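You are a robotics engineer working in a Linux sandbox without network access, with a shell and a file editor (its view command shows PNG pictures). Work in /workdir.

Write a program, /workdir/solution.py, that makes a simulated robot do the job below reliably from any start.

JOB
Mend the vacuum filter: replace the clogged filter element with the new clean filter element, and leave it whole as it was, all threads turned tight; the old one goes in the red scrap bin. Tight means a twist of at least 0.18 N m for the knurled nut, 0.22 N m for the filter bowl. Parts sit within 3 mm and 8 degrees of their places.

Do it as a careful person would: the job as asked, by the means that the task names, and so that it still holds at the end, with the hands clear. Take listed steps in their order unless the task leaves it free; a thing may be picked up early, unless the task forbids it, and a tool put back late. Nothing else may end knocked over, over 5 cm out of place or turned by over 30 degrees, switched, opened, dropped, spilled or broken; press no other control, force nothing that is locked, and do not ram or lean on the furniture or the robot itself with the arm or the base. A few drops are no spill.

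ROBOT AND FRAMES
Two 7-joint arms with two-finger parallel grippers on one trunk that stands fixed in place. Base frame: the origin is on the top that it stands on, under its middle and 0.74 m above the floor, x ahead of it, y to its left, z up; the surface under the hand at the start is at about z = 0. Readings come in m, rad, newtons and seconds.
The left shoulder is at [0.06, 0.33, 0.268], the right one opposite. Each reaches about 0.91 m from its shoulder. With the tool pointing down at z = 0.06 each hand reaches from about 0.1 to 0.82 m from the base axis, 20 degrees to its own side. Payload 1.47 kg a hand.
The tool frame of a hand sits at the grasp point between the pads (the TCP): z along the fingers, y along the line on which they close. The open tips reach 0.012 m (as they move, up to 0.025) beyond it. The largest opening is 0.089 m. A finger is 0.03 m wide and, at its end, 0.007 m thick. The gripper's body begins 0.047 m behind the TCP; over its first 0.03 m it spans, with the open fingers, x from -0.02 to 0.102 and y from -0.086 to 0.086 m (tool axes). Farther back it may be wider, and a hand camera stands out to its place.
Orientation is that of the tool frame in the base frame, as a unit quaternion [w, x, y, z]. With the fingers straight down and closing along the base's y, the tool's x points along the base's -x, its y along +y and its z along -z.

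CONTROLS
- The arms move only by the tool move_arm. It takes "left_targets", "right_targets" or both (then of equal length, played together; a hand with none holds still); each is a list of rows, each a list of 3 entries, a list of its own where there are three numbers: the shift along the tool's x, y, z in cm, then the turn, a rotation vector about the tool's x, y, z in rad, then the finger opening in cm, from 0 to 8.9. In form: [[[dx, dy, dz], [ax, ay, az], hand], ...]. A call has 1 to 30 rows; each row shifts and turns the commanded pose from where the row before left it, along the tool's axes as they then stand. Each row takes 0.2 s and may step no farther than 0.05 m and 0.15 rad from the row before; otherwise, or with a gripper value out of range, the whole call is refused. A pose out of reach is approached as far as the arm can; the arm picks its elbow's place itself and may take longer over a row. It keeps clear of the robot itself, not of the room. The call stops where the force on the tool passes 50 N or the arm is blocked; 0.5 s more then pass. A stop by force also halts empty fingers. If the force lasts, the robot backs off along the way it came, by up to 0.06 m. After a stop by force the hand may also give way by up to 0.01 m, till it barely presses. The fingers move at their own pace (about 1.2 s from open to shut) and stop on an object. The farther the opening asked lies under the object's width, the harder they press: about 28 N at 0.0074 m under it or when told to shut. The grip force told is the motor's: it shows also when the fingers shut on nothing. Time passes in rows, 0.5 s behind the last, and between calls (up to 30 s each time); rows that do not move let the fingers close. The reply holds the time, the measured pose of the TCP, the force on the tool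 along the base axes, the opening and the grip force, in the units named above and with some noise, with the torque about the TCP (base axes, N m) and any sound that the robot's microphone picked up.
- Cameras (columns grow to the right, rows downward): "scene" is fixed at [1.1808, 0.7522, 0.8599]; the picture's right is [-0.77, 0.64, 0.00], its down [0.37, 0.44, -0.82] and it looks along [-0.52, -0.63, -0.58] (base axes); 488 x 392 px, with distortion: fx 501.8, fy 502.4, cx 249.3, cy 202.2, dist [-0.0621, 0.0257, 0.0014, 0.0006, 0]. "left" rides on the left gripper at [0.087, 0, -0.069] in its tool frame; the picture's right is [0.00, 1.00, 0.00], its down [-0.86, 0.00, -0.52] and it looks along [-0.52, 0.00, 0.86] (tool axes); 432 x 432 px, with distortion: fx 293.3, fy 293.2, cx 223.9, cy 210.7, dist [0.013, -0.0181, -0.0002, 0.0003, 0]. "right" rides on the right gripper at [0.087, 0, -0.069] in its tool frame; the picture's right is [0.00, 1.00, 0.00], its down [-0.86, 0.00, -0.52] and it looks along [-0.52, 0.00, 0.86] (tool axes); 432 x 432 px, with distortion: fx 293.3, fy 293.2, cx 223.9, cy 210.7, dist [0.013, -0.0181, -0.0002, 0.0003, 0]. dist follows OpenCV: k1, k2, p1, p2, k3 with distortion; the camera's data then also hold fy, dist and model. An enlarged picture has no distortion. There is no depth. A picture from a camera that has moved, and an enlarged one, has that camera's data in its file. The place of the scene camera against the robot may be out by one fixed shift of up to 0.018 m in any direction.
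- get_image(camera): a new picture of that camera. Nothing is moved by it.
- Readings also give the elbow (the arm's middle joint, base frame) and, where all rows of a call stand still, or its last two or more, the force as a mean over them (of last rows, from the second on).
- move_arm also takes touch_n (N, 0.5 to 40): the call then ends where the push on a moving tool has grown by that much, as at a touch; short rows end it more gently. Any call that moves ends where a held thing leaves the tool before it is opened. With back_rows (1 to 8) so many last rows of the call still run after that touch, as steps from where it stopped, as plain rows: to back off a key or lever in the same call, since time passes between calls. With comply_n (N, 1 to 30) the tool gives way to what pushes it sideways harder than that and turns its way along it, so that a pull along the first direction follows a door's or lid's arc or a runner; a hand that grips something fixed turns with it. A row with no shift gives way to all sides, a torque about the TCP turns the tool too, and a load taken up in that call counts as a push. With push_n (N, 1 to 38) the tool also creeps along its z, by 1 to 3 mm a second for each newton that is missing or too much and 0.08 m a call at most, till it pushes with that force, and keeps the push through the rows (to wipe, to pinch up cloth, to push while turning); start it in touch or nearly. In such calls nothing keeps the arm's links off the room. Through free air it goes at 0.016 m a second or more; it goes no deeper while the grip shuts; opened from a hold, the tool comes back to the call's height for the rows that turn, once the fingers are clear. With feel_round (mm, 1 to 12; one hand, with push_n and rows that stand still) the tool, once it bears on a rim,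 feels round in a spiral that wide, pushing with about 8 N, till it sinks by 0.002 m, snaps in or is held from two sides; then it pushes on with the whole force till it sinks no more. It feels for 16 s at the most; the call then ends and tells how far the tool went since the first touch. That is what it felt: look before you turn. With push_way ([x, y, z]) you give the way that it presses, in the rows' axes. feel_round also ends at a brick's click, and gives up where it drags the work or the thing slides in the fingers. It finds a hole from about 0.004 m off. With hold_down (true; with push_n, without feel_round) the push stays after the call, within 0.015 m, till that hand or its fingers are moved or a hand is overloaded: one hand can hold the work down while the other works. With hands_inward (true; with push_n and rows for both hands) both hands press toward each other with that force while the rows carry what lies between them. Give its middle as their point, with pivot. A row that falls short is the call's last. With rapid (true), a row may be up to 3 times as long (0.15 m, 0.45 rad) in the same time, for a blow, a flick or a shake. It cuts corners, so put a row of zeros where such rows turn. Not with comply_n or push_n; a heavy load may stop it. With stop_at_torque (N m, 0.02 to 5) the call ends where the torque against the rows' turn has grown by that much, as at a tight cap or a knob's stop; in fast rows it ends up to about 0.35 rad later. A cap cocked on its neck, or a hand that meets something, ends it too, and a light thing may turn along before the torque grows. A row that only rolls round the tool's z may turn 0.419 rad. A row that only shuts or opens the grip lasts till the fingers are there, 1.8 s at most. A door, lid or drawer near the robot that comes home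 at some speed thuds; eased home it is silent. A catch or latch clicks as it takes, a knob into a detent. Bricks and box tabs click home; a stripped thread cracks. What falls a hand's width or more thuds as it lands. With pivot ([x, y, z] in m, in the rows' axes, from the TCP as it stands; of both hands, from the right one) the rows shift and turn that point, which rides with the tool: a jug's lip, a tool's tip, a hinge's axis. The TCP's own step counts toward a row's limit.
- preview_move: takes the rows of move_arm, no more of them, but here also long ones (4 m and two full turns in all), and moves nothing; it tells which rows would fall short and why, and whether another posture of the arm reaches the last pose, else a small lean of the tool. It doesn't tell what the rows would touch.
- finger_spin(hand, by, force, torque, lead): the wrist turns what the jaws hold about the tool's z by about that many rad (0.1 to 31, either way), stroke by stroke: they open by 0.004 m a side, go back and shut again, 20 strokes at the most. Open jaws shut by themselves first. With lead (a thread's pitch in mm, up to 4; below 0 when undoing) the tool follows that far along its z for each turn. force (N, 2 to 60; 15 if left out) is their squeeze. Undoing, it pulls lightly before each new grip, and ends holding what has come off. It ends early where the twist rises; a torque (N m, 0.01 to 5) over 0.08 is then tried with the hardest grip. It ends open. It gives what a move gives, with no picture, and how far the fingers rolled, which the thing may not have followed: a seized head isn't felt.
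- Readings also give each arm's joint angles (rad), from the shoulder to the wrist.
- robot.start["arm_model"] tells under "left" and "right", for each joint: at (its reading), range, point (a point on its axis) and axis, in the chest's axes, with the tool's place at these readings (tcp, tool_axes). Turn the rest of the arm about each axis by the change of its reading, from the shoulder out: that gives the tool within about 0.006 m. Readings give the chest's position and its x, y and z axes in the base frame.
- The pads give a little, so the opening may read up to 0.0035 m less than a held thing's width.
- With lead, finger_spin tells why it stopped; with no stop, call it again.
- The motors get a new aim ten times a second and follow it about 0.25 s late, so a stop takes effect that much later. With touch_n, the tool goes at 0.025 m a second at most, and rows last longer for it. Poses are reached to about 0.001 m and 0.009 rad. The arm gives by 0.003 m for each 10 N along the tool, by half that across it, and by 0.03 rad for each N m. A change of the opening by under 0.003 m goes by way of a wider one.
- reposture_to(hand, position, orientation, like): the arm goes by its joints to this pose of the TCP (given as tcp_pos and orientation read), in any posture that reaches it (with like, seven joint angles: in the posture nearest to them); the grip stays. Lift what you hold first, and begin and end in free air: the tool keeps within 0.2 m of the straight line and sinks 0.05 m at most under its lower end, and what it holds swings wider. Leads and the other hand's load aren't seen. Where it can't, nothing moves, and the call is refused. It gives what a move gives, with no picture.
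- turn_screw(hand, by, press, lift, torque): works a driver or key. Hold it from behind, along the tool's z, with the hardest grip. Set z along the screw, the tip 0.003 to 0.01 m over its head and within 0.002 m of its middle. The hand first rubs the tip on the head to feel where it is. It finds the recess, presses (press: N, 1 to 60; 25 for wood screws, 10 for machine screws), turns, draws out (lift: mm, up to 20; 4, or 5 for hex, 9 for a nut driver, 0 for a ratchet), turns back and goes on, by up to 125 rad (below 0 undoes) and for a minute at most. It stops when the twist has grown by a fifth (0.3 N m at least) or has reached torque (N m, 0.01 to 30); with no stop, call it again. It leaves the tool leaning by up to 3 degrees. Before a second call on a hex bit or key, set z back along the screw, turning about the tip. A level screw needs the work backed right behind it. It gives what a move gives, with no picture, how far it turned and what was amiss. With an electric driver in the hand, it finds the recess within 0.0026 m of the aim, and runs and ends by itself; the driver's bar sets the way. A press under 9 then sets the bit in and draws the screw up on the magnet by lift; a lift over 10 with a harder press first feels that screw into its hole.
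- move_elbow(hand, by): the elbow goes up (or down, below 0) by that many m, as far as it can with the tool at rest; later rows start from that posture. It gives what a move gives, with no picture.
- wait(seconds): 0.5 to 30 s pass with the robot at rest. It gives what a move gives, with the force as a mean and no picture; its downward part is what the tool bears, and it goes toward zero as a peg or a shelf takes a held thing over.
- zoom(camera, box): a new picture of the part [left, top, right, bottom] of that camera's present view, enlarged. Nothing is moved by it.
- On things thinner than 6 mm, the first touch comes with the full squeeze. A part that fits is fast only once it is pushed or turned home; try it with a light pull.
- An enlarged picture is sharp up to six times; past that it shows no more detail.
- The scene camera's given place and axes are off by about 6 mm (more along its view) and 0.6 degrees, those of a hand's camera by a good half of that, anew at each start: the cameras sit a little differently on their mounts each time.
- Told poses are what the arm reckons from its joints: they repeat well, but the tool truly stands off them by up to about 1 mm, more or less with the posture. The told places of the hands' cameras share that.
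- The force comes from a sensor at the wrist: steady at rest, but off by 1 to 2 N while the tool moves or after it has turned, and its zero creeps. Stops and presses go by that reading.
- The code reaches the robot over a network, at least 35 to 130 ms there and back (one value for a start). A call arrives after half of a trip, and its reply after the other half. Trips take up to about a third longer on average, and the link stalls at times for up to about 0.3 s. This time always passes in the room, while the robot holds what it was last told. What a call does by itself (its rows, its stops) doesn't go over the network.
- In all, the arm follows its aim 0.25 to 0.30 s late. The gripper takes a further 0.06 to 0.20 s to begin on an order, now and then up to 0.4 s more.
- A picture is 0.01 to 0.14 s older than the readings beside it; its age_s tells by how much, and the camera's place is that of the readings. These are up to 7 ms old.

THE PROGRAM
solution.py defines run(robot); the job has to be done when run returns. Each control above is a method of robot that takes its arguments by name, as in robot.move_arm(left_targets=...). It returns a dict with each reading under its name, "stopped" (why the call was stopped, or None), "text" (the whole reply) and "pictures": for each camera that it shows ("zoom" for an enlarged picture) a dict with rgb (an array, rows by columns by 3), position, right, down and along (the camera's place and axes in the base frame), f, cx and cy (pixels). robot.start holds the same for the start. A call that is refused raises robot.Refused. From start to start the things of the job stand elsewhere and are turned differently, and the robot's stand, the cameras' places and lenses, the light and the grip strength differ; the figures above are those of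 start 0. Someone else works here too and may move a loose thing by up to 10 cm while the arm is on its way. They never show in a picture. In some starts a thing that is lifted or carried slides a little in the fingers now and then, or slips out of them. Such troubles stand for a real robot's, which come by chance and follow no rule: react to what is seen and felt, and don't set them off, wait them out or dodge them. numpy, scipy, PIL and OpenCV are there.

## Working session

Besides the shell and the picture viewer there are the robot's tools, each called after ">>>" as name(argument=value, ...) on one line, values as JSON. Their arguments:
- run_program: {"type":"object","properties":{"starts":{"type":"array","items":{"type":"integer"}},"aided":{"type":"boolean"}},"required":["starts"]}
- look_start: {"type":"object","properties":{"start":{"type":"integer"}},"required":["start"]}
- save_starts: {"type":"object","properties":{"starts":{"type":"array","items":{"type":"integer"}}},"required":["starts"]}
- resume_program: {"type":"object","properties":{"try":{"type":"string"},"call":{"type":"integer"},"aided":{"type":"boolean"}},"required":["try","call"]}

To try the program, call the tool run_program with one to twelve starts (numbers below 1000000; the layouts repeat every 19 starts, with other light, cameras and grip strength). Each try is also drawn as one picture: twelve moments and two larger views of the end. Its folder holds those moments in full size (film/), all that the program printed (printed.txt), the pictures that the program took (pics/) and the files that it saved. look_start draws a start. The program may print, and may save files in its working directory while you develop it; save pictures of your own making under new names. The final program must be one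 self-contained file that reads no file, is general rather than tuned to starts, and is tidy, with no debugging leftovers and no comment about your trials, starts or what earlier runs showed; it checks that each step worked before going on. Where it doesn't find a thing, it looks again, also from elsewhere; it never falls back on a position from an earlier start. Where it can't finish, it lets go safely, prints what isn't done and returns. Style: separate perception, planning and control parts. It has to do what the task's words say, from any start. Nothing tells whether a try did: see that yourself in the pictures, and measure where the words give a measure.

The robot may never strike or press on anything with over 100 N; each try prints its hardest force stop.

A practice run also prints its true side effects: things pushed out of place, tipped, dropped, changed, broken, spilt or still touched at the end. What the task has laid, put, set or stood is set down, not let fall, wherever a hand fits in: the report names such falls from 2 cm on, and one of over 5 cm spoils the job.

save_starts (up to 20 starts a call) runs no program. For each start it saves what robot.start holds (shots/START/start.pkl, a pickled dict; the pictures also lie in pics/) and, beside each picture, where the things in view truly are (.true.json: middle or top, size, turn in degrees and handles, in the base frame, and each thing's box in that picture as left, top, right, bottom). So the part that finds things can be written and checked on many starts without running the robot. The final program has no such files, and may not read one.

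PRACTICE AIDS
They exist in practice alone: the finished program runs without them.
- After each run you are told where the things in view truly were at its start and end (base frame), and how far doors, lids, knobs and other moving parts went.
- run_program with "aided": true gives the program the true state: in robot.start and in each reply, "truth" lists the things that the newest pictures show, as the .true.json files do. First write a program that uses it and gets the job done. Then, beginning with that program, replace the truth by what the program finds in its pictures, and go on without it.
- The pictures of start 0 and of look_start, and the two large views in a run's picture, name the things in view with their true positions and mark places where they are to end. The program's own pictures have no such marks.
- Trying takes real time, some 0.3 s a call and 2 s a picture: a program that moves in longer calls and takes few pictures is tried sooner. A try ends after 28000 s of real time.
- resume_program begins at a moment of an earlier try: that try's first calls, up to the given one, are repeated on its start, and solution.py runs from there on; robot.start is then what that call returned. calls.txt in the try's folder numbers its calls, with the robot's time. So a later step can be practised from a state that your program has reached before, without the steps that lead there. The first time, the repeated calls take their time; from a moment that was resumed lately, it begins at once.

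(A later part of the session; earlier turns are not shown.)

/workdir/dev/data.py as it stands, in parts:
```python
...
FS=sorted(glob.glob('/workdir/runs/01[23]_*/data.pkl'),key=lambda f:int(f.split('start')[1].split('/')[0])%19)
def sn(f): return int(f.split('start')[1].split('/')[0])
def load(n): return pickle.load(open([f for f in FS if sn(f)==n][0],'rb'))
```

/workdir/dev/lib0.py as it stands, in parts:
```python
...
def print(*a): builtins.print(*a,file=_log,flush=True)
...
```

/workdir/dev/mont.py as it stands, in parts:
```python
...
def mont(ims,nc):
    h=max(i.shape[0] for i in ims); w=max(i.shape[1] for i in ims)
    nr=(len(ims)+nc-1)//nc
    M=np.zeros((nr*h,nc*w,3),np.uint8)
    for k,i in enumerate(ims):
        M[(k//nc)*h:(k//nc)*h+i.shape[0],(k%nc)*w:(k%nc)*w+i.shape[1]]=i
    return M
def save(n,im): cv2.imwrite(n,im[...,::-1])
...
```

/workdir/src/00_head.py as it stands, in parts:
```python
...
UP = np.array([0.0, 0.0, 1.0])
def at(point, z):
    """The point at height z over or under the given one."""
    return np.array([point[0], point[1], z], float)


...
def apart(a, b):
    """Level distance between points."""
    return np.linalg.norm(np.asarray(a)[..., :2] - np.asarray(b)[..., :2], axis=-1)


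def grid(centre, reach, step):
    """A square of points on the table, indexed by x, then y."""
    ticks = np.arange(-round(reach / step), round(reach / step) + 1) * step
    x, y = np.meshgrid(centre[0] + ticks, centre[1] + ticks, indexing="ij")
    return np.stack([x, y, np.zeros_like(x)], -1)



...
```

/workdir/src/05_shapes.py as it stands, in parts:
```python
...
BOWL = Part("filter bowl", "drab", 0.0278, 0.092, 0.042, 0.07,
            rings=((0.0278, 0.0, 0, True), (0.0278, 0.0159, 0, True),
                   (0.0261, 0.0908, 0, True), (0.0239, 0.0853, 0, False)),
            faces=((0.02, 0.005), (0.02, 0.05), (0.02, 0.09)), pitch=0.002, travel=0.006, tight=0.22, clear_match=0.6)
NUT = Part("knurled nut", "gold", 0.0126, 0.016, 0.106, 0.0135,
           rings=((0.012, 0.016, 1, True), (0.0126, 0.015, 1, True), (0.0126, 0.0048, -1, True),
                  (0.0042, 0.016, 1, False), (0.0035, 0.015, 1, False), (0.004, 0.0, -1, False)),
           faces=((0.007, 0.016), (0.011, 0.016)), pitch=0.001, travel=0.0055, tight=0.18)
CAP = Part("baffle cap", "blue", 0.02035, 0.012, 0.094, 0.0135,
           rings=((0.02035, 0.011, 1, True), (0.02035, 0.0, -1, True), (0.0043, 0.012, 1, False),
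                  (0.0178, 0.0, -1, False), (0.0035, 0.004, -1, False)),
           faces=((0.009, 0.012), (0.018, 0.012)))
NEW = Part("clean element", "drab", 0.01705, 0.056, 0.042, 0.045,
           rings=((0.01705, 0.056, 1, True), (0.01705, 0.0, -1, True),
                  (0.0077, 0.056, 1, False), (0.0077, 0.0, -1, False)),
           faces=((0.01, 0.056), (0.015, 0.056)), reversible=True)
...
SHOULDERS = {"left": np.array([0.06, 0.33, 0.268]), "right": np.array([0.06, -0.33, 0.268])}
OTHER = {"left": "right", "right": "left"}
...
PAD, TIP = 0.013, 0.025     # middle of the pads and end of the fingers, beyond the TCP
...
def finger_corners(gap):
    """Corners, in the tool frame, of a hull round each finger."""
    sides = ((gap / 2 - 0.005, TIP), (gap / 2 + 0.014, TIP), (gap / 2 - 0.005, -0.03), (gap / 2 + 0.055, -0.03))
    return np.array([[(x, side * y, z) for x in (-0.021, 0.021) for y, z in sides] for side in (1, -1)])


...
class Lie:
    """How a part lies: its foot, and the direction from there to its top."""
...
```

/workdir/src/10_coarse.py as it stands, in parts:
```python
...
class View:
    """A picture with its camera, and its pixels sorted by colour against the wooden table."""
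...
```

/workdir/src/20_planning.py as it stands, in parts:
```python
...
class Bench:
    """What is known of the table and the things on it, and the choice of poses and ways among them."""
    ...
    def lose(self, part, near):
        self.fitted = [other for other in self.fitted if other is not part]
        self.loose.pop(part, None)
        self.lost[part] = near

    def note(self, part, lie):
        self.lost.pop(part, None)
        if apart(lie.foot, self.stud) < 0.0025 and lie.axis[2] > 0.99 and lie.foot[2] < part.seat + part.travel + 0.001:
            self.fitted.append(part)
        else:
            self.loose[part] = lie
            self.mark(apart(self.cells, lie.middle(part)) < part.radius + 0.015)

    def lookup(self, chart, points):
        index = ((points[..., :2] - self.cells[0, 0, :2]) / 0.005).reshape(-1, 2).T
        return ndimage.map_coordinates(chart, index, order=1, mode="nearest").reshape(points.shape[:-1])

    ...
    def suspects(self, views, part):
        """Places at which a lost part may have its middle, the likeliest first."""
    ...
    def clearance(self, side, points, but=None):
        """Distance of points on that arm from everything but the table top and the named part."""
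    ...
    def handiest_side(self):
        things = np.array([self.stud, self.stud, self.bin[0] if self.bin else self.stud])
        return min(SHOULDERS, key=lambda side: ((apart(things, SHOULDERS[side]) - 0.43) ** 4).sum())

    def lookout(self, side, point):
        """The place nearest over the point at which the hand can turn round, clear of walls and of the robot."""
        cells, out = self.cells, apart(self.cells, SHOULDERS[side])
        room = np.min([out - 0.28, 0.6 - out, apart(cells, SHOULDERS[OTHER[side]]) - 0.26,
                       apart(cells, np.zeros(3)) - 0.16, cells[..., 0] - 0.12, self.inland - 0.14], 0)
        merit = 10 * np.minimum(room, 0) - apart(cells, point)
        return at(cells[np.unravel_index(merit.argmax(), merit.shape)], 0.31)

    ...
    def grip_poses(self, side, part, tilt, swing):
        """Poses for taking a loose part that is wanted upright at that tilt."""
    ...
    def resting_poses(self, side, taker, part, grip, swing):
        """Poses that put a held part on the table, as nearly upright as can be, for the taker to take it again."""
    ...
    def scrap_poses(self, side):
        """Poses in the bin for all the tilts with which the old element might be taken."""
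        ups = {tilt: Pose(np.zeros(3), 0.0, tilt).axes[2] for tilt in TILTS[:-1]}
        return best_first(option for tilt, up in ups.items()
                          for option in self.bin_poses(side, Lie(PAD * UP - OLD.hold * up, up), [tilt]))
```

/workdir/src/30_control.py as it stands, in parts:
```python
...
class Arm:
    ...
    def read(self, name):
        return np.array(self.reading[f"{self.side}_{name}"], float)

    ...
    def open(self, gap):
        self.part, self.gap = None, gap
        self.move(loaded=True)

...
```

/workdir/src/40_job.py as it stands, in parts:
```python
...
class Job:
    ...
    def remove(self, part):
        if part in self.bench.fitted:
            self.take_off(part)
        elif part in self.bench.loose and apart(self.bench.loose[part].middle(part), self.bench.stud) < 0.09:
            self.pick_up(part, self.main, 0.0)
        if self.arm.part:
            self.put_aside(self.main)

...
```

```bash
cd /workdir && cat dev/build.sh dev/data.py dev/t8.py dev/wrap.py dev/lg.sh dev/state.py dev/res.py dev/p1.py dev/pics.py dev/mont.py; ls runs | head -80; ls shots
```

```text
#!/bin/bash
cd /workdir; cat src/*.py > solution.py; for f in "$@"; do cat dev/$f.py >> solution.py; done; python3 -m py_compile solution.py && wc -l solution.py
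import pickle,glob,numpy as np,cv2,sys
sys.path.insert(0,'/workdir/dev')
from mont import *
FS=sorted(glob.glob('/workdir/runs/01[23]_*/data.pkl'),key=lambda f:int(f.split('start')[1].split('/')[0])%19)
def sn(f): return int(f.split('start')[1].split('/')[0])
def load(n): return pickle.load(open([f for f in FS if sn(f)==n][0],'rb'))
from data import *
import time
exec(''.join(open(f).read() for f in sorted(glob.glob('/workdir/src/*.py'))))
np.set_printoptions(precision=3,suppress=True)
def V(x): return View(x['pic'],0,finger_corners(float(x['gap']))@x['R'].T+x['p'])
if __name__=='__main__':
  ims=[]
  for f in FS:
    d=pickle.load(open(f,'rb')); D=d['D']
    T={t['name']:t for x in D[::-1] for t in x['truth'] if 'centre' in t}
    vs=[V(D[i]) for i in (0,2,4,5,7,9,10,11,13)]
    F=at(T['filter bowl']['centre'],0); b=Bench(vs,F); b.bin=find_bin(vs)
    P=grid(F,.5,.005); S=find_loose(vs,NEW,P)*(apart(P,F)>.06); c=peaks(P,S,0,3)
    sc=lambda p:round(float(S[apart(P,p)<1e-6][0]),2)
    b.loose[NEW]=Lie(c[0],UP); b.map_clutter(vs)
    things=np.array([F,F,b.bin[0]]); main=min(SHOULDERS, key=lambda side: ((apart(things, SHOULDERS[side]) - 0.43) ** 4).sum())
    for p in (BOWL,NUT,CAP): b.fitted.remove(p); b.loose[p]=Lie(b.free_spot(p,[main]),UP)
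    t=time.time(); pl=b.scrap_plans()
    print(sn(f),f"E err {apart(c[0],T['clean filter element']['centre'])*1e3:.0f} {[sc(p) for p in c]}",main,[(round(float(m),4),s,t) for m,s,t in pl],f'{time.time()-t:.1f}s')
    P=grid((.4,0),.6,.005); im=np.dstack([np.clip(b.clearance(P+.005*UP)*2000+60,0,255)*(b.clearance(P+.005*UP)>0)]*3).astype(np.uint8)
    for p,col in((BOWL,(0,255,255)),(NUT,(255,200,0)),(CAP,(0,0,255)),(NEW,(255,0,255))): im[apart(P,b.loose[p].foot)<p.radius]=col
    im=im[::-1,::-1].copy(); cv2.putText(im,str(sn(f))+main,(2,12),0,.4,(0,255,0)); ims.append(im)
  save('/workdir/dev/m.png',mont(ims,7))


# ---- development logging
import time as _time, traceback as _tb, pickle as _pk
np.set_printoptions(precision=4,suppress=True,linewidth=220)
_log=open('log.txt','w'); _rec=open('rec.pkl','wb')
def _p(*a): print(*a,file=_log,flush=True)
def _fmt(x):
    if isinstance(x,Lie): return f'Lie{np.round(x.foot*1e3,1)}{np.round(x.axis,2)}'
    if isinstance(x,Pose): return f'Pose{np.round(x.pos*1e3,1)},{x.yaw:.2f},{x.tilt:.2f}'
    if isinstance(x,Part): return x.name
    if isinstance(x,(list,tuple)): return '['+','.join(_fmt(i) for i in x[:4])+']'
    if isinstance(x,(float,np.floating)): return f'{x:.4f}'
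    if isinstance(x,np.ndarray): return str(x) if x.size<7 else 'arr'
    return str(x) if isinstance(x,(str,int,bool,np.bool_,type(None))) else '.'
def _trace(owner,name,enter=False):
    f=owner[name] if isinstance(owner,dict) else getattr(owner,name)
    def g(*a,**k):
        if enter and name!='reachable': _p('>>',name,_fmt(a[1:]))
        t=_time.process_time()
        try: r=f(*a,**k)
        except Exception as e:
            if not hasattr(e,'_s'): _p('!!',name,repr(e)); print('!!',name,repr(e)); e._s=1
            raise
        if not enter or r is not None: _p('  =',name,_fmt(a[1][:1] if name=='reachable' else a[1:2]),_fmt(r),f'{_time.process_time()-t:.1f}s')
        if name=='take': _p('  = grip',_fmt(a[0].grip))
        if name=='calibrate': _p('  = stud',a[0].bench.stud,a[0].arm.eye_shift)
        return r
    if isinstance(owner,dict): owner[name]=g
    else: setattr(owner,name,g)
for _n in list(globals()):
    if _n.startswith('fit_') or _n in('find_filter','find_bin'): _trace(globals(),_n)
for _n in('suspects',): _trace(Bench,_n)
_trace(Arm,'take',True)
for _n,_f in list(vars(Job).items()):
    if callable(_f) and _n not in('__init__','steps','way_to','over','grip_pose','middle_yaw','see_fitted','see_held','see_loose','withdraw','look_round','look_over','turn_round','look_about','approach','travel','let_go','attempt','use','regrip'): _trace(Job,_n,True)
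class _Proxy:
    def __init__(s,r): s._r=r; s.Refused=r.Refused; s.start={k:v for k,v in r.start.items() if k!='truth'}; s._n=0; s._T={}
    def __getattr__(s,name):
        def f(**k):
            s._n+=1
            try: r=getattr(s._r,name)(**k)
            except s.Refused as e: _pk.dump((s._n,name,k,str(e)),_rec); _p('   ',s._n,name,'REFUSED',e); raise
            _pk.dump((s._n,name,k,r),_rec); _rec.flush()
            side=k.get('hand') or ('left' if 'left_targets' in k else 'right')
            o={a:b for a,b in k.items() if 'targets' not in a}
            if name=='preview_move':
                if 'every row is in reach' not in r: _p('   ',s._n,'preview',r['text'][:200].replace('\n',' '))
            elif side+'_tcp_pos' in r:
                g=lambda n:r[side+'_'+n]
                ex={a[:14]:(b[:150] if isinstance(b,str) else b) for a,b in r.items() if not a.startswith(('left','right','chest','stopped in')) and a not in('text','pictures','truth','time_s') and b is not None}
                if 'stopped' in ex: ex['stopped']=ex['stopped'].replace('stopped in row ','').split('; the commanded')[0].replace('the force on the tool changed by as much as was asked','touch').replace('the torque grew by the amount asked','torque')
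                _p('   ',s._n,r['time_s'],side[0],name[:11],len(k.get(side+'_targets',[])),o or '',np.round(np.array(g('tcp_pos'))*1e3,1),'F',g('wrist_force'),'Tz',g('torque')[2],'gap',g('finger_gap'),g('finger_force'),'q',np.round(g('joint angles'),1),'el',round(float((np.array(g('elbow'))-SHOULDERS[side])@heading(bearing(side,np.array(g('tcp_pos')))+np.pi/2)),2),ex or '')
            else: _p('   ',s._n,name,o)
            for t in r.get('truth',[]):
                if 'centre' in t:
                    v=(t['centre'],t['tilt'])
                    if s._T.get(t['name'])!=v: _p('        T',t['name'],t['centre'],'tilt',t['tilt'],'yaw',t['yaw'],t['foot_top_z'])
                    s._T[t['name']]=v
            return {a:b for a,b in r.items() if a!='truth'}
        return f
_run=run
def run(robot):
    _pk.dump((0,'start',{},robot.start),_rec)
    try: _run(_Proxy(robot))
    except Exception:
        _p(_tb.format_exc()); print(_tb.format_exc()[-300:])
#!/bin/bash
cut -c1-${W:-230} /workdir/runs/$1/log.txt | grep -v 'zoom\|>> take \|^  File\|^    [~^a-z]\|^ *[~^]' | sed 's/move_arm/mv/; s/  */ /g'
"""state.py RUN CALL: replay the run's own program on its recording, dump the Job as it stands after that call."""
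import sys, pickle, os, gc, numpy as np, tempfile
def records(run):
    out=[]
    with open(f'/workdir/runs/{run}/rec.pkl','rb') as f:
        try:
            while True: out.append(pickle.load(f))
        except EOFError: return out
class Stop(BaseException): pass
def plain(x):
    n=type(x).__name__
    if n=='Part': return ('@part',x.name)
    if n in('_Proxy','Fake'): return ('@robot',)
    if n in('Job','Arm','Bench','Lie','Pose','View'): return ('@obj',n,id(x),{k:plain(v) for k,v in vars(x).items() if k!='colours'})
    if isinstance(x,dict): return ('@dict',[(plain(k),plain(v)) for k,v in x.items()])
    if isinstance(x,list): return [plain(i) for i in x]
    if isinstance(x,tuple): return ('@tuple',[plain(i) for i in x])
    return x
if __name__=='__main__':
    run,N=sys.argv[1],int(sys.argv[2]); R=records(run)
    base=R[0][0]
    class Fake:
        class Refused(Exception): pass
        start=R[0][3]; n=0
        def __getattr__(s,name):
            def f(**k):
                s.n+=1
                if base+s.n>N: raise Stop
                assert R[s.n][1]==name,(s.n,name,R[s.n][1])
                if isinstance(R[s.n][3],str): raise Fake.Refused(R[s.n][3])
                return R[s.n][3]
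            return f
    os.chdir(tempfile.mkdtemp())
    import types; m=types.ModuleType('sol'); sys.modules['sol']=m; G=m.__dict__
    exec(open(f'/workdir/runs/{run}/solution.py').read(),G)
    jobs=[]; init=G['Job'].__init__
    def grab(s,*a): jobs.append(s); init(s,*a)
    G['Job'].__init__=grab
    try: G['run'](Fake())
    except Stop: pass
    os.makedirs('/workdir/dev/states',exist_ok=True)
    pickle.dump(plain(jobs[-1]),open(f'/workdir/dev/states/{run}_{N}.pkl','wb'))
    j=jobs[-1]; print([p.name for p in j.bench.fitted],{p.name:l.foot.round(3) for p,l in j.bench.loose.items()},j.arm.side,j.arm.part and j.arm.part.name)

def _revive(x,robot,memo):
    r=lambda y:_revive(y,robot,memo)
    if isinstance(x,list): return [r(i) for i in x]
    if not isinstance(x,tuple): return x
    if x[0]=='@part': return {p.name:p for p in(BOWL,NUT,CAP,NEW,OLD)}[x[1]]
    if x[0]=='@robot': return robot
    if x[0]=='@dict': return {r(k):r(v) for k,v in x[1]}
    if x[0]=='@tuple': return tuple(r(i) for i in x[1])
    if x[2] not in memo:
        memo[x[2]]=o=object.__new__(globals()[x[1]]); o.__dict__.update({k:r(v) for k,v in x[3].items()})
    return memo[x[2]]
def _resume(robot,name):
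    n=int(name.split('_')[-1]); _pk.dump((n,'start',{},robot.start),_rec)
    px=_Proxy(robot); px._n=n
    old=_revive(_pk.load(open(f'/workdir/dev/states/{name}.pkl','rb')),px,{})
    px.start=_pk.load(open('/workdir/runs/018_start102/rec.pkl','rb'))[3]
    job=Job(px)
    for s in job.arms: old.arms[s].__dict__={**vars(job.arms[s]),**vars(old.arms[s])}
    job.__dict__.update(vars(old)); return job
def run(robot):
    try: _probe(robot)
    except Exception:
        _p(_tb.format_exc()); print(_tb.format_exc()[-600:])
def _probe(robot):
    job=_resume(robot,'018_start102_155'); arm=job.arm; b=job.bench; L=job.arms['left']
    import re
    print(L.home,L.read('joint angles'),L.read('elbow'))
    for h in (L.home,0.2,0.8,1.5):
      L.move(Pose(at(SHOULDERS['left']+0.22*heading(h),0.63),h)); print(h,L.read('joint angles'),L.read('elbow'))
      robot.get_image(camera='scene')
      place=[0.03,0.195]
      for tilt in (0,0.3,-0.3):
        out=[]
        for sw in np.linspace(-2.8,2.8,15):
            pose=pose_with(PAD*UP,at(place,0.05),bearing('right',at(place,0))+sw,tilt)
            goals=[replace(arm.pose,yaw=pose.yaw,tilt=tilt),pose.moved(0.085*UP),pose]
            poses=arm.steps(goals[:1],0.08)[::-2][::-1]; n0=len(poses)
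            poses+=goals[0].steps_to(goals[1])+goals[1].steps_to(goals[2])
            r=robot.preview_move(right_targets=arm.rows(poses,arm.gap))
            if 'every row is in reach' in r: out.append('OK')
            else:
                t=r['text']; m=re.search(r'\(row (\d+): (.*?);',t)
                out.append(f"{int(m[1])-n0}{m[2].split()[-1][:3]}")
        print(tilt,' '.join(f'{o:>5}' for o in out))
import sys,glob; sys.path.insert(0,'/workdir/dev')
from mont import *
run=glob.glob(f'/workdir/runs/{int(sys.argv[1]):03d}_*')[0] if sys.argv[1].isdigit() else '/workdir/runs/'+sys.argv[1]
pat=sys.argv[2] if len(sys.argv)>2 else '*'
fs=[f for p in pat.split(',') for f in sorted(glob.glob(f'{run}/pics/{p}.png')) if '/000_' not in f or p.startswith('000')]
nc=int(sys.argv[3]) if len(sys.argv)>3 else 3
sc=float(sys.argv[4]) if len(sys.argv)>4 else 1
ims=[]
for f in fs:
    im=cv2.imread(f)[...,::-1].copy(); im=cv2.resize(im,None,fx=sc,fy=sc,interpolation=cv2.INTER_AREA); cv2.putText(im,f.split('/')[-1][:-4],(3,14),0,0.5,(0,255,0),1); ims.append(im)
save('/workdir/dev/m.png',mont(ims,nc)); print(len(fs))
import pickle,numpy as np,cv2
def mont(ims,nc):
    h=max(i.shape[0] for i in ims); w=max(i.shape[1] for i in ims)
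    nr=(len(ims)+nc-1)//nc
    M=np.zeros((nr*h,nc*w,3),np.uint8)
    for k,i in enumerate(ims):
        M[(k//nc)*h:(k//nc)*h+i.shape[0],(k%nc)*w:(k%nc)*w+i.shape[1]]=i
    return M
def save(n,im): cv2.imwrite(n,im[...,::-1])
if __name__=='__main__':
    for g in range(5):
        ims=[]
        for s in range(g*4,min(19,g*4+4)):
            p=pickle.load(open(f'shots/{s}/start.pkl','rb'))
            for c in ('scene','right','left'):
                im=p['pictures'][c]['rgb'].copy()
                cv2.putText(im,f'{s} {c}',(5,20),0,0.6,(0,255,0),2)
                ims.append(im)
        save(f'dev/m{g}.png',mont(ims,3))
002_start7
003_start3
004_start3
005_start3
006_start10
006_start3
007_start3
008_start3
009_start3
010_start3
011_start12
011_start14
011_start15
011_start17
011_start23
011_start31
011_start33
011_start34
011_start36
011_start4
011_start42
011_start50
012_start19
012_start20
012_start21
012_start22
012_start24
012_start25
012_start26
012_start27
012_start28
012_start29
012_start30
012_start32
013_start12
013_start14
013_start15
013_start16
013_start17
013_start35
013_start37
013_start4
013_start9
014_start3
015_start12
016_start12
017_start12
018_start102
018_start113
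018_start114
018_start117
019_start102
020_start102
0
1
10
11
12
13
14
15
16
17
18
2
3
4
5
6
7
8
9
```

View /workdir/start0/pics/000_scene.png

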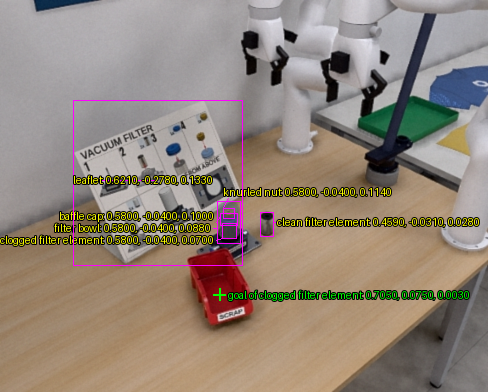

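```bash
cd /workdir/dev && cat > t9.py <<'EOF'
from data import *
import time,types
m=types.ModuleType('sol'); sys.modules['sol']=m
exec(''.join(open(f).read() for f in sorted(glob.glob('/workdir/src/*.py'))),m.__dict__)
globals().update({k:v for k,v in m.__dict__.items() if not k.startswith('__')})
np.set_printoptions(precision=3,suppress=True,linewidth=200)
def V(x): return View(x['pic'],0,finger_corners(float(x['gap']))@x['R'].T+x['p'])
def one(f):
    d=pickle.load(open(f,'rb')); D=d['D']
    T={t['name']:t for x in D[::-1] for t in x['truth'] if 'centre' in t}
    vs=[V(D[i]) for i in (0,2,4,5,7,9,10,11,13)]
    t0=time.time()
    F=at(T['filter bowl']['centre'],0); b=Bench(vs,F); t1=time.time()
    b.lose(NEW,F); c=b.suspects(vs,NEW); t2=time.time()
    E=at(T['clean filter element']['centre'],0)
    b.note(NEW,Lie(E,UP)); main=b.handiest_side()
    out=[]
    for p in (BOWL,NUT,CAP):
        b.fitted.remove(p)
        grip=Lie((PAD+p.hold)*UP,-UP)
        o=b.resting_poses(main,main,p,grip,0.0)
        b.note(p,Lie(at(o[0][1].pos,0),UP)); out.append(round(float(o[0][0]),3))
    t3=time.time()
    sp={s:b.scrap_poses(s) for s in SHOULDERS}; t4=time.time()
    g={s:b.grip_poses(s,NEW,0.0,0.0) for s in SHOULDERS}; t5=time.time()
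    fm=lambda o:(round(float(o[0][0]),4),round(o[0][1].tilt,2)) if o else None
    msg=f"{sn(f)%19:2d} {sn(f)} {main} Eerr {[int(apart(p,E)*1e3) for p in c]} rest {out} scrap {[fm(sp[s]) for s in (main,OTHER[main])]} grip {[fm(g[s]) for s in (main,OTHER[main])]} look {int(1e3*apart(b.lookout(main,F),F))} {int(1e3*apart(b.lookout(main,E),E))} t {np.round(np.diff([t0,t1,t2,t3,t4,t5]),1)}"
    P=grid((.4,0),.6,.005); cl=b.clearance(main,P+.005*UP); im=np.dstack([np.clip(cl*2000+60,0,255)*(cl>0)]*3).astype(np.uint8)
    im[...,0][b.lookup(b.inland,P)<0.001]=120
    for p,col in((BOWL,(0,255,255)),(NUT,(255,200,0)),(CAP,(0,0,255)),(NEW,(255,0,255))): im[apart(P,b.loose[p].foot)<p.radius]=col
    im=im[::-1,::-1].copy(); cv2.putText(im,str(sn(f)%19)+main,(2,12),0,.4,(0,255,0))
    return msg,im
if __name__=='__main__':
    from multiprocessing import Pool
    R=Pool(4).map(one,FS)
    for r in R: print(r[0])
    save('/workdir/dev/m.png',mont([r[1] for r in R],7))
EOF
nproc; OMP_NUM_THREADS=1 OPENBLAS_NUM_THREADS=1 python3 t9.py
```

```text
2
 0 19 left Eerr [4, 190, 181, 342] rest [0.166, 0.163, 0.159] scrap [(0.0166, 0.0), (0.0102, 0.25)] grip [(0.0246, 0.0), (0.0248, 0.0)] look 39 1 t [3.9 3.1 5.5 3.8 1.1]
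 1 20 right Eerr [6, 297, 363, 265] rest [0.166, 0.166, 0.159] scrap [(0.014, 0.25), (0.0108, 0.25)] grip [(0.0239, 0.0), (0.0198, 0.0)] look 0 2 t [4.1 3.3 5.2 2.9 0.9]
 2 21 left Eerr [3, 418, 337, 33] rest [0.164, 0.173, 0.169] scrap [(0.0168, 0.0), (0.0069, 0.5)] grip [(0.025, 0.0), (0.025, 0.0)] look 7 1 t [3.9 2.6 5.8 4.2 0.9]
 3 22 right Eerr [4, 269, 283, 112] rest [0.162, 0.173, 0.171] scrap [(0.0171, 0.0), (0.017, 0.0)] grip [(0.0005, -0.45), (-0.0038, -0.6)] look 0 152 t [3.9 3.4 5.3 6.3 0.6]
 4 4 right Eerr [2, 278, 190, 534] rest [0.15, 0.171, 0.16] scrap [(0.0172, 0.0), (0.0168, 0.0)] grip [(0.025, 0.0), (0.0249, 0.0)] look 0 60 t [3.9 2.9 5.7 6.7 1. ]
 5 24 right Eerr [5, 134, 302, 437] rest [0.166, 0.173, 0.172] scrap [(0.0169, 0.0), (0.0172, 0.0)] grip [(0.0247, 0.0), (0.025, 0.0)] look 0 2 t [4.5 2.9 5.4 6.9 0.9]
 6 25 right Eerr [1, 158, 288, 298] rest [0.156, 0.167, 0.158] scrap [(0.0051, 0.5), (-0.0016, 0.5)] grip [(0.025, 0.0), (0.0249, 0.0)] look 0 1 t [3.7 2.7 5.4 1.3 0.9]
 7 26 right Eerr [6, 323, 24, 273] rest [0.157, 0.149, 0.148] scrap [(-0.0008, -0.45), (0.0137, -0.25)] grip [(-0.007, 0.0), (-0.0129, -0.25)] look 0 121 t [4.  3.1 5.3 5.6 0.8]
 8 27 right Eerr [0, 280, 198, 171] rest [0.126, 0.135, 0.128] scrap [(0.0172, 0.0), (0.0171, 0.0)] grip [(0.0244, 0.0), (0.0248, 0.0)] look 0 42 t [3.9 3.3 5.5 7.1 1. ]
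 9 28 left Eerr [2, 125, 178, 383] rest [0.14, 0.158, 0.146] scrap [(0.0169, 0.0), (0.0172, 0.0)] grip [(0.0244, 0.0), (0.0249, 0.0)] look 2 42 t [4.4 3.1 5.7 6.  0.7]
 9 9 left Eerr [6, 132, 167, 383] rest [0.14, 0.158, 0.146] scrap [(0.0169, 0.0), (0.0172, 0.0)] grip [(0.0244, 0.0), (0.0249, 0.0)] look 2 42 t [4.4 3.2 5.2 6.9 0.9]
10 29 right Eerr [4, 205, 148, 256] rest [0.137, 0.17, 0.158] scrap [(0.017, 0.0), (0.0171, 0.0)] grip [(0.0246, 0.0), (0.0248, 0.0)] look 0 44 t [3.8 3.1 6.1 5.8 0.6]
11 30 left Eerr [3, 103, 380, 134] rest [0.152, 0.173, 0.165] scrap [(0.0173, 0.0), (0.0149, 0.25)] grip [(0.0247, 0.0), (0.0241, 0.0)] look 2 43 t [4.2 3.  5.7 6.2 0.9]
12 12 right Eerr [1, 271, 468, 357] rest [0.166, 0.173, 0.168] scrap [(0.0171, 0.0), (0.0168, 0.0)] grip [(0.025, 0.0), (0.025, 0.0)] look 0 2 t [4.3 2.9 5.4 5.2 1. ]
13 32 left Eerr [2, 225, 295, 248] rest [0.166, 0.171, 0.159] scrap [(0.0126, -0.25), (0.007, 0.5)] grip [(0.0239, 0.0), (0.0237, 0.0)] look 39 2 t [3.8 2.7 6.  3.2 0.8]
14 14 right Eerr [4, 96, 410, 412] rest [0.166, 0.172, 0.17] scrap [(0.0171, 0.0), (0.017, 0.0)] grip [(0.0248, 0.0), (0.025, 0.0)] look 0 2 t [3.8 2.7 5.4 5.2 1. ]
15 15 right Eerr [3, 225, 220, 468] rest [0.142, 0.172, 0.159] scrap [(0.0162, 0.0), (0.0174, 0.0)] grip [(0.0249, 0.0), (0.0246, 0.0)] look 0 63 t [3.6 2.6 4.6 3.8 0.3]
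16 16 left Eerr [3, 178, 324, 250] rest [0.166, 0.172, 0.161] scrap [(0.0134, 0.25), (0.0091, 0.5)] grip [(0.0241, 0.0), (0.0209, 0.0)] look 39 2 t [2.  1.2 3.1 1.3 0.4]
16 35 left Eerr [1, 182, 324, 202] rest [0.166, 0.172, 0.161] scrap [(0.0133, 0.25), (0.0091, 0.5)] grip [(0.0241, 0.0), (0.0209, 0.0)] look 39 2 t [3.9 2.8 4.8 1.9 0.3]
17 17 left Eerr [2, 380, 195, 397] rest [0.166, 0.173, 0.172] scrap [(0.017, 0.0), (0.0169, 0.0)] grip [(0.025, 0.0), (0.0249, 0.0)] look 0 30 t [1.5 1.3 2.6 3.2 0.3]
18 37 left Eerr [2, 161, 352, 343] rest [0.166, 0.173, 0.158] scrap [(0.0004, 0.7), (-0.0121, 0.7)] grip [(0.024, 0.0), (0.0237, 0.0)] look 39 2 t [3.1 2.4 4.5 0.5 0.6]
```

View /workdir/dev/m.png

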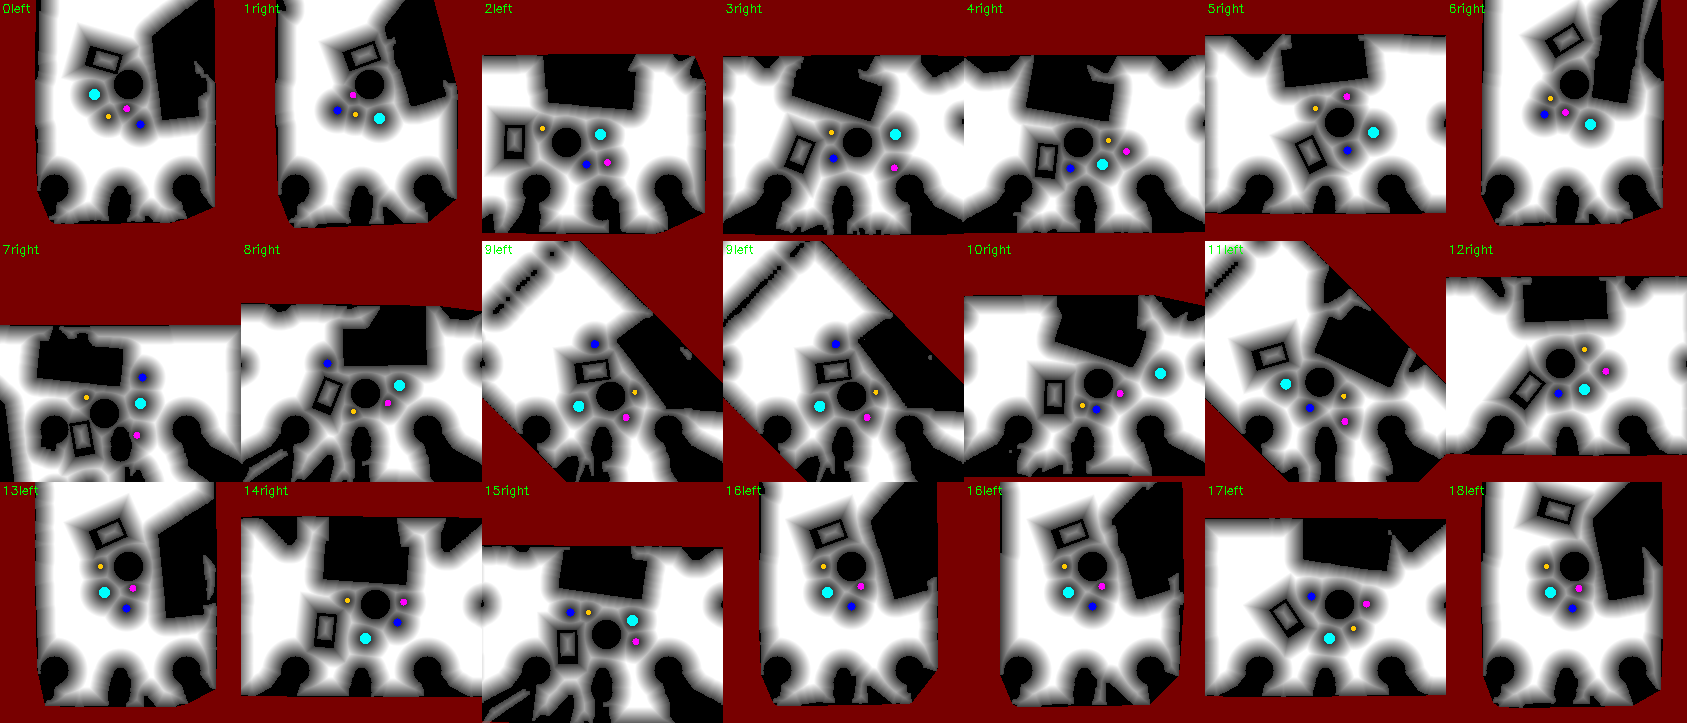

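```bash
cd /workdir && dev/build.sh wrap
```

```text
1545 solution.py
```

>>> run_program(starts=[133,136,121], aided=true)

```text
start 133: the program ran to its end; ended at 1972 s after 872 calls; force stops 1, the hardest at 50 N; side effects: none; picture: runs/021_start133/film.png
truly, at the start (base frame, m): clean filter element middle [0.459, -0.031, 0.028], turned 105.0 degrees; baffle cap middle [0.58, -0.04, 0.1], turned 180.0 degrees; knurled nut middle [0.58, -0.04, 0.114], turned 180.0 degrees; filter bowl middle [0.58, -0.04, 0.088], turned 180.0 degrees; clogged filter element middle [0.58, -0.04, 0.07], turned -180.0 degrees; red scrap bin top [0.705, 0.075, 0.003], turned 162.0 degrees; leaflet middle [0.621, -0.278, 0.133], turned -173.0 degrees
truly, at the end (base frame, m): clean filter element middle [0.711, 0.099, 0.031], turned 97.0 degrees; baffle cap middle [0.379, -0.1, 0.006], turned 162.0 degrees; knurled nut middle [0.418, 0.056, 0.008], turned 146.0 degrees; filter bowl middle [0.529, 0.13, 0.046], turned -35.0 degrees; clogged filter element middle [0.682, 0.068, 0.031], turned 61.0 degrees; red scrap bin top [0.705, 0.075, 0.003], turned 161.0 degrees; leaflet middle [0.622, -0.299, 0.133], turned -170.0 degrees; red scrap bin middle [0.709, 0.088, 0.038], turned 161.0 degrees
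!! put_in_bin Lost('the clogged element slipped out of the fingers')
!! set_down Trouble('something is in the way of the clogged element')
!! set_down Trouble('something is in the way of the clogged element')
!! set_down Trouble('something is in the way of the clogged element')
!! set_down Trouble('something is in the way of the clogged element')
!! set_down Trouble('something is in the way of the clogged element')
!! pick_up Lost('the clean element is not where it was')
!! pick_up Trouble('the left arm did not get where it was sent')
!! pick_up Lost('the clean element is not where it was')
!! pick_up Lost('the clean element is not where it was')
!! pick_up Lost('the clean element is not where it was')
!! locate Trouble('the clean element is not to be found')
!! locate Trouble('the clean element is not to be found')
!! locate Trouble('the clean element is not to be found')
Stopped because the clean element is not to be found. Not done: fit the clean element; fit the baffle cap; fit the knurled nut; fit the filter bowl; take the hand away.

start 136: the program ran to its end; ended at 587 s after 344 calls; force stops 0; side effects: none; picture: runs/021_start136/film.png
truly, at the start (base frame, m): clean filter element middle [0.163, -0.254, 0.028], turned -131.0 degrees; baffle cap middle [0.29, -0.07, 0.1], turned -90.0 degrees; knurled nut middle [0.29, -0.07, 0.114], turned -90.0 degrees; filter bowl middle [0.29, -0.07, 0.088], turned -90.0 degrees; clogged filter element middle [0.29, -0.07, 0.07], turned -90.0 degrees; red scrap bin top [0.238, 0.216, 0.003], turned -117.0 degrees; leaflet middle [0.546, 0.027, 0.133], turned -109.0 degrees; red scrap bin middle [0.227, 0.222, 0.038], turned -117.0 degrees
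truly, at the end (base frame, m): clean filter element middle [0.29, -0.069, 0.07], turned 156.0 degrees; baffle cap middle [0.29, -0.07, 0.1], turned -100.0 degrees; knurled nut middle [0.29, -0.07, 0.114], turned 121.0 degrees; filter bowl middle [0.29, -0.07, 0.088], turned 54.0 degrees; clogged filter element middle [0.241, 0.211, 0.031], turned 157.0 degrees; red scrap bin top [0.238, 0.216, 0.003], turned -117.0 degrees; leaflet middle [0.546, 0.027, 0.133], turned -109.0 degrees; red scrap bin middle [0.227, 0.222, 0.038], turned -117.0 degrees
!! pick_up Lost('the baffle cap is not where it was')
The element is changed, nut and bowl are tight, and the old element is in the bin.

start 121: the program ran to its end; ended at 654 s after 392 calls; force stops 0; side effects: none; picture: runs/021_start121/film.png
truly, at the start (base frame, m): clean filter element middle [0.031, -0.082, 0.028], turned 27.0 degrees; baffle cap middle [0.14, 0.08, 0.1], turned -90.0 degrees; knurled nut middle [0.14, 0.08, 0.114], turned -90.0 degrees; filter bowl middle [0.14, 0.08, 0.088], turned -90.0 degrees; clogged filter element middle [0.14, 0.08, 0.07], turned -90.0 degrees; red scrap bin top [0.021, 0.201, 0.003], turned -82.0 degrees; leaflet middle [0.39, 0.2, 0.133], turned -96.0 degrees
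truly, at the end (base frame, m): clean filter element middle [0.14, 0.08, 0.07], turned 126.0 degrees; baffle cap middle [0.14, 0.08, 0.1], turned -43.0 degrees; knurled nut middle [0.14, 0.08, 0.114], turned 51.0 degrees; filter bowl middle [0.14, 0.08, 0.088], turned 59.0 degrees; clogged filter element middle [0.014, 0.205, 0.031], turned 37.0 degrees; red scrap bin top [0.021, 0.2, 0.003], turned -82.0 degrees; red scrap bin middle [0.008, 0.198, 0.038], turned -82.0 degrees; leaflet middle [0.461, 0.18, 0.133], turned -83.0 degrees
!! survey Trouble('the filter is not in sight')
!! survey Trouble('the filter is not in sight')
The element is changed, nut and bowl are tight, and the old element is in the bin.
```

```bash
cd /workdir; dev/lg.sh 021_start133 > /tmp/l.txt; wc -l /tmp/l.txt; grep -n '>> \|!!' /tmp/l.txt | head -120 | cut -c1-150
```

```text
1073 /tmp/l.txt
1:>> survey []
35:>> calibrate []
44:>> find_spare []
46:>> locate [clean element,[[ 0.4557 -0.0319 0.05 ],[ 0.4157 -0.2199 0.01 ],[ 0.5597 -0.1999 0.01 ],[ 0.4477 -0.2119 0.01 ]]]
47:>> examine [clean element,[ 0.4557 -0.0319 0.05 ]]
53:>> remove [filter bowl]
54:>> take_off [filter bowl]
59:>> unscrew [filter bowl,0.0414]
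92:>> put_aside [left]
102:>> set_down [Pose[529.7 130.2 82.5],2.00,0.00,0.0746]
108:>> remove [knurled nut]
109:>> take_off [knurled nut]
115:>> unscrew [knurled nut,0.1058]
170:>> put_aside [left]
179:>> set_down [Pose[419.7 60. 26.1],1.76,0.00,0.0442]
185:>> remove [baffle cap]
186:>> take_off [baffle cap]
197:>> put_aside [left]
205:>> set_down [Pose[379.7 -99.9 26.4],1.47,0.00,0.0597]
210:>> scrap []
211:>> plan_scrapping []
214:>> take_off [clogged element,0.0000]
223:>> fetch [clogged element,left,0.0000]
224:>> put_in_bin []
228:!! put_in_bin Lost('the clogged element slipped out of the fingers')
229:>> locate [clogged element]
237:>> examine [clogged element,[ 0.4382 -0.0503 0.01 ]]
243:>> scrap []
244:>> plan_scrapping []
247:>> fetch [clogged element,left,0.0000]
248:>> pick_up [clogged element,left,0.0000]
261:>> put_in_bin []
270:>> set_down [Pose[702.3 69.5 60.7],-0.16,0.00,0.0441]
273:!! set_down Trouble('something is in the way of the clogged element')
276:>> scrap []
277:>> put_in_bin []
286:>> set_down [Pose[702.9 78.9 61.5],-2.96,0.00,0.0441]
289:!! set_down Trouble('something is in the way of the clogged element')
292:>> scrap []
293:>> put_in_bin []
302:>> set_down [Pose[705.7 78.2 61.7],-0.76,0.00,0.0441]
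305:!! set_down Trouble('something is in the way of the clogged element')
308:>> scrap []
309:>> put_in_bin []
317:>> set_down [Pose[706.2 90.4 61.5],2.24,0.00,0.0441]
320:!! set_down Trouble('something is in the way of the clogged element')
323:>> scrap []
324:>> put_in_bin []
331:>> set_down [Pose[708.3 89.3 61.5],0.44,0.00,0.0441]
335:!! set_down Trouble('something is in the way of the clogged element')
339:>> scrap []
340:>> put_in_bin []
348:>> set_down [Pose[710.7 100.1 61.4],1.24,0.00,0.0441]
353:>> install [clean element]
354:>> fetch [clean element,left,0.0000]
355:>> pick_up [clean element,left,0.0000]
360:!! pick_up Lost('the clean element is not where it was')
361:>> locate [clean element]
369:>> examine [clean element,[0.5177 0.0924 0.05 ]]
375:>> examine [clean element,[ 0.4217 -0.2076 0.03 ]]
381:>> examine [clean element,[0.5417 0.1684 0.05 ]]
387:>> examine [clean element,[0.6577 0.0084 0.01 ]]
401:>> examine [clean element,[ 0.4217 -0.2076 0.03 ]]
409:>> examine [clean element,[0.5137 0.0924 0.05 ]]
415:>> examine [clean element,[0.5417 0.1684 0.05 ]]
421:>> examine [clean element,[0.6577 0.0084 0.01 ]]
434:>> examine [clean element,[ 0.5857 -0.1756 0.05 ]]
440:>> examine [clean element,[0.5897 0.3844 0.05 ]]
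446:>> examine [clean element,[ 0.5577 -0.1956 0.01 ]]
452:>> examine [clean element,[0.5177 0.1684 0.03 ]]
458:>> install [clean element]
459:>> fetch [clean element,left,0.0000]
460:>> pick_up [clean element,left,0.0000]
465:!! pick_up Trouble('the left arm did not get where it was sent')
466:>> install [clean element]
467:>> fetch [clean element,left,0.0000]
468:>> pick_up [clean element,left,0.0000]
474:!! pick_up Lost('the clean element is not where it was')
475:>> locate [clean element]
484:>> examine [clean element,[ 0.4105 -0.2282 0.01 ]]
490:>> examine [clean element,[ 0.5185 -0.2122 0.01 ]]
496:>> examine [clean element,[0.5145 0.0838 0.05 ]]
502:>> examine [clean element,[ 0.5145 -0.0802 0.05 ]]
516:>> examine [clean element,[ 0.4145 -0.2282 0.01 ]]
522:>> examine [clean element,[ 0.5225 -0.2122 0.01 ]]
528:>> examine [clean element,[0.5145 0.0838 0.05 ]]
534:>> examine [clean element,[ 0.5145 -0.0802 0.05 ]]
547:>> examine [clean element,[ 0.4145 -0.2242 0.01 ]]
553:>> examine [clean element,[ 0.4385 -0.2042 0.05 ]]
559:>> examine [clean element,[ 0.5425 -0.2082 0.01 ]]
565:>> examine [clean element,[0.5265 0.0918 0.05 ]]
571:>> install [clean element]
572:>> fetch [clean element,left,0.0000]
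573:>> pick_up [clean element,left,0.0000]
579:!! pick_up Lost('the clean element is not where it was')
580:>> locate [clean element]
589:>> examine [clean element,[ 0.4112 -0.2363 0.01 ]]
595:>> examine [clean element,[ 0.5112 -0.2203 0.01 ]]
601:>> examine [clean element,[0.5152 0.0837 0.05 ]]
607:>> examine [clean element,[ 0.5152 -0.0803 0.05 ]]
621:>> examine [clean element,[ 0.4112 -0.2363 0.01 ]]
627:>> examine [clean element,[ 0.5112 -0.2203 0.01 ]]
633:>> examine [clean element,[0.5152 0.0837 0.05 ]]
639:>> examine [clean element,[ 0.5152 -0.0803 0.05 ]]
652:>> examine [clean element,[ 0.4112 -0.2363 0.01 ]]
658:>> examine [clean element,[ 0.4352 -0.2163 0.05 ]]
664:>> examine [clean element,[ 0.5392 -0.2163 0.01 ]]
670:>> examine [clean element,[0.5272 0.0917 0.05 ]]
676:>> install [clean element]
677:>> fetch [clean element,left,0.0000]
678:>> pick_up [clean element,left,0.0000]
685:!! pick_up Lost('the clean element is not where it was')
686:>> locate [clean element]
695:>> examine [clean element,[ 0.4103 -0.2523 0.01 ]]
701:>> examine [clean element,[ 0.4943 -0.2363 0.01 ]]
707:>> examine [clean element,[0.5143 0.0957 0.03 ]]
713:>> examine [clean element,[ 0.5143 -0.0803 0.05 ]]
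726:>> examine [clean element,[ 0.4103 -0.2523 0.01 ]]
732:>> examine [clean element,[ 0.4903 -0.2363 0.01 ]]
738:>> examine [clean element,[0.5143 0.0957 0.03 ]]
```

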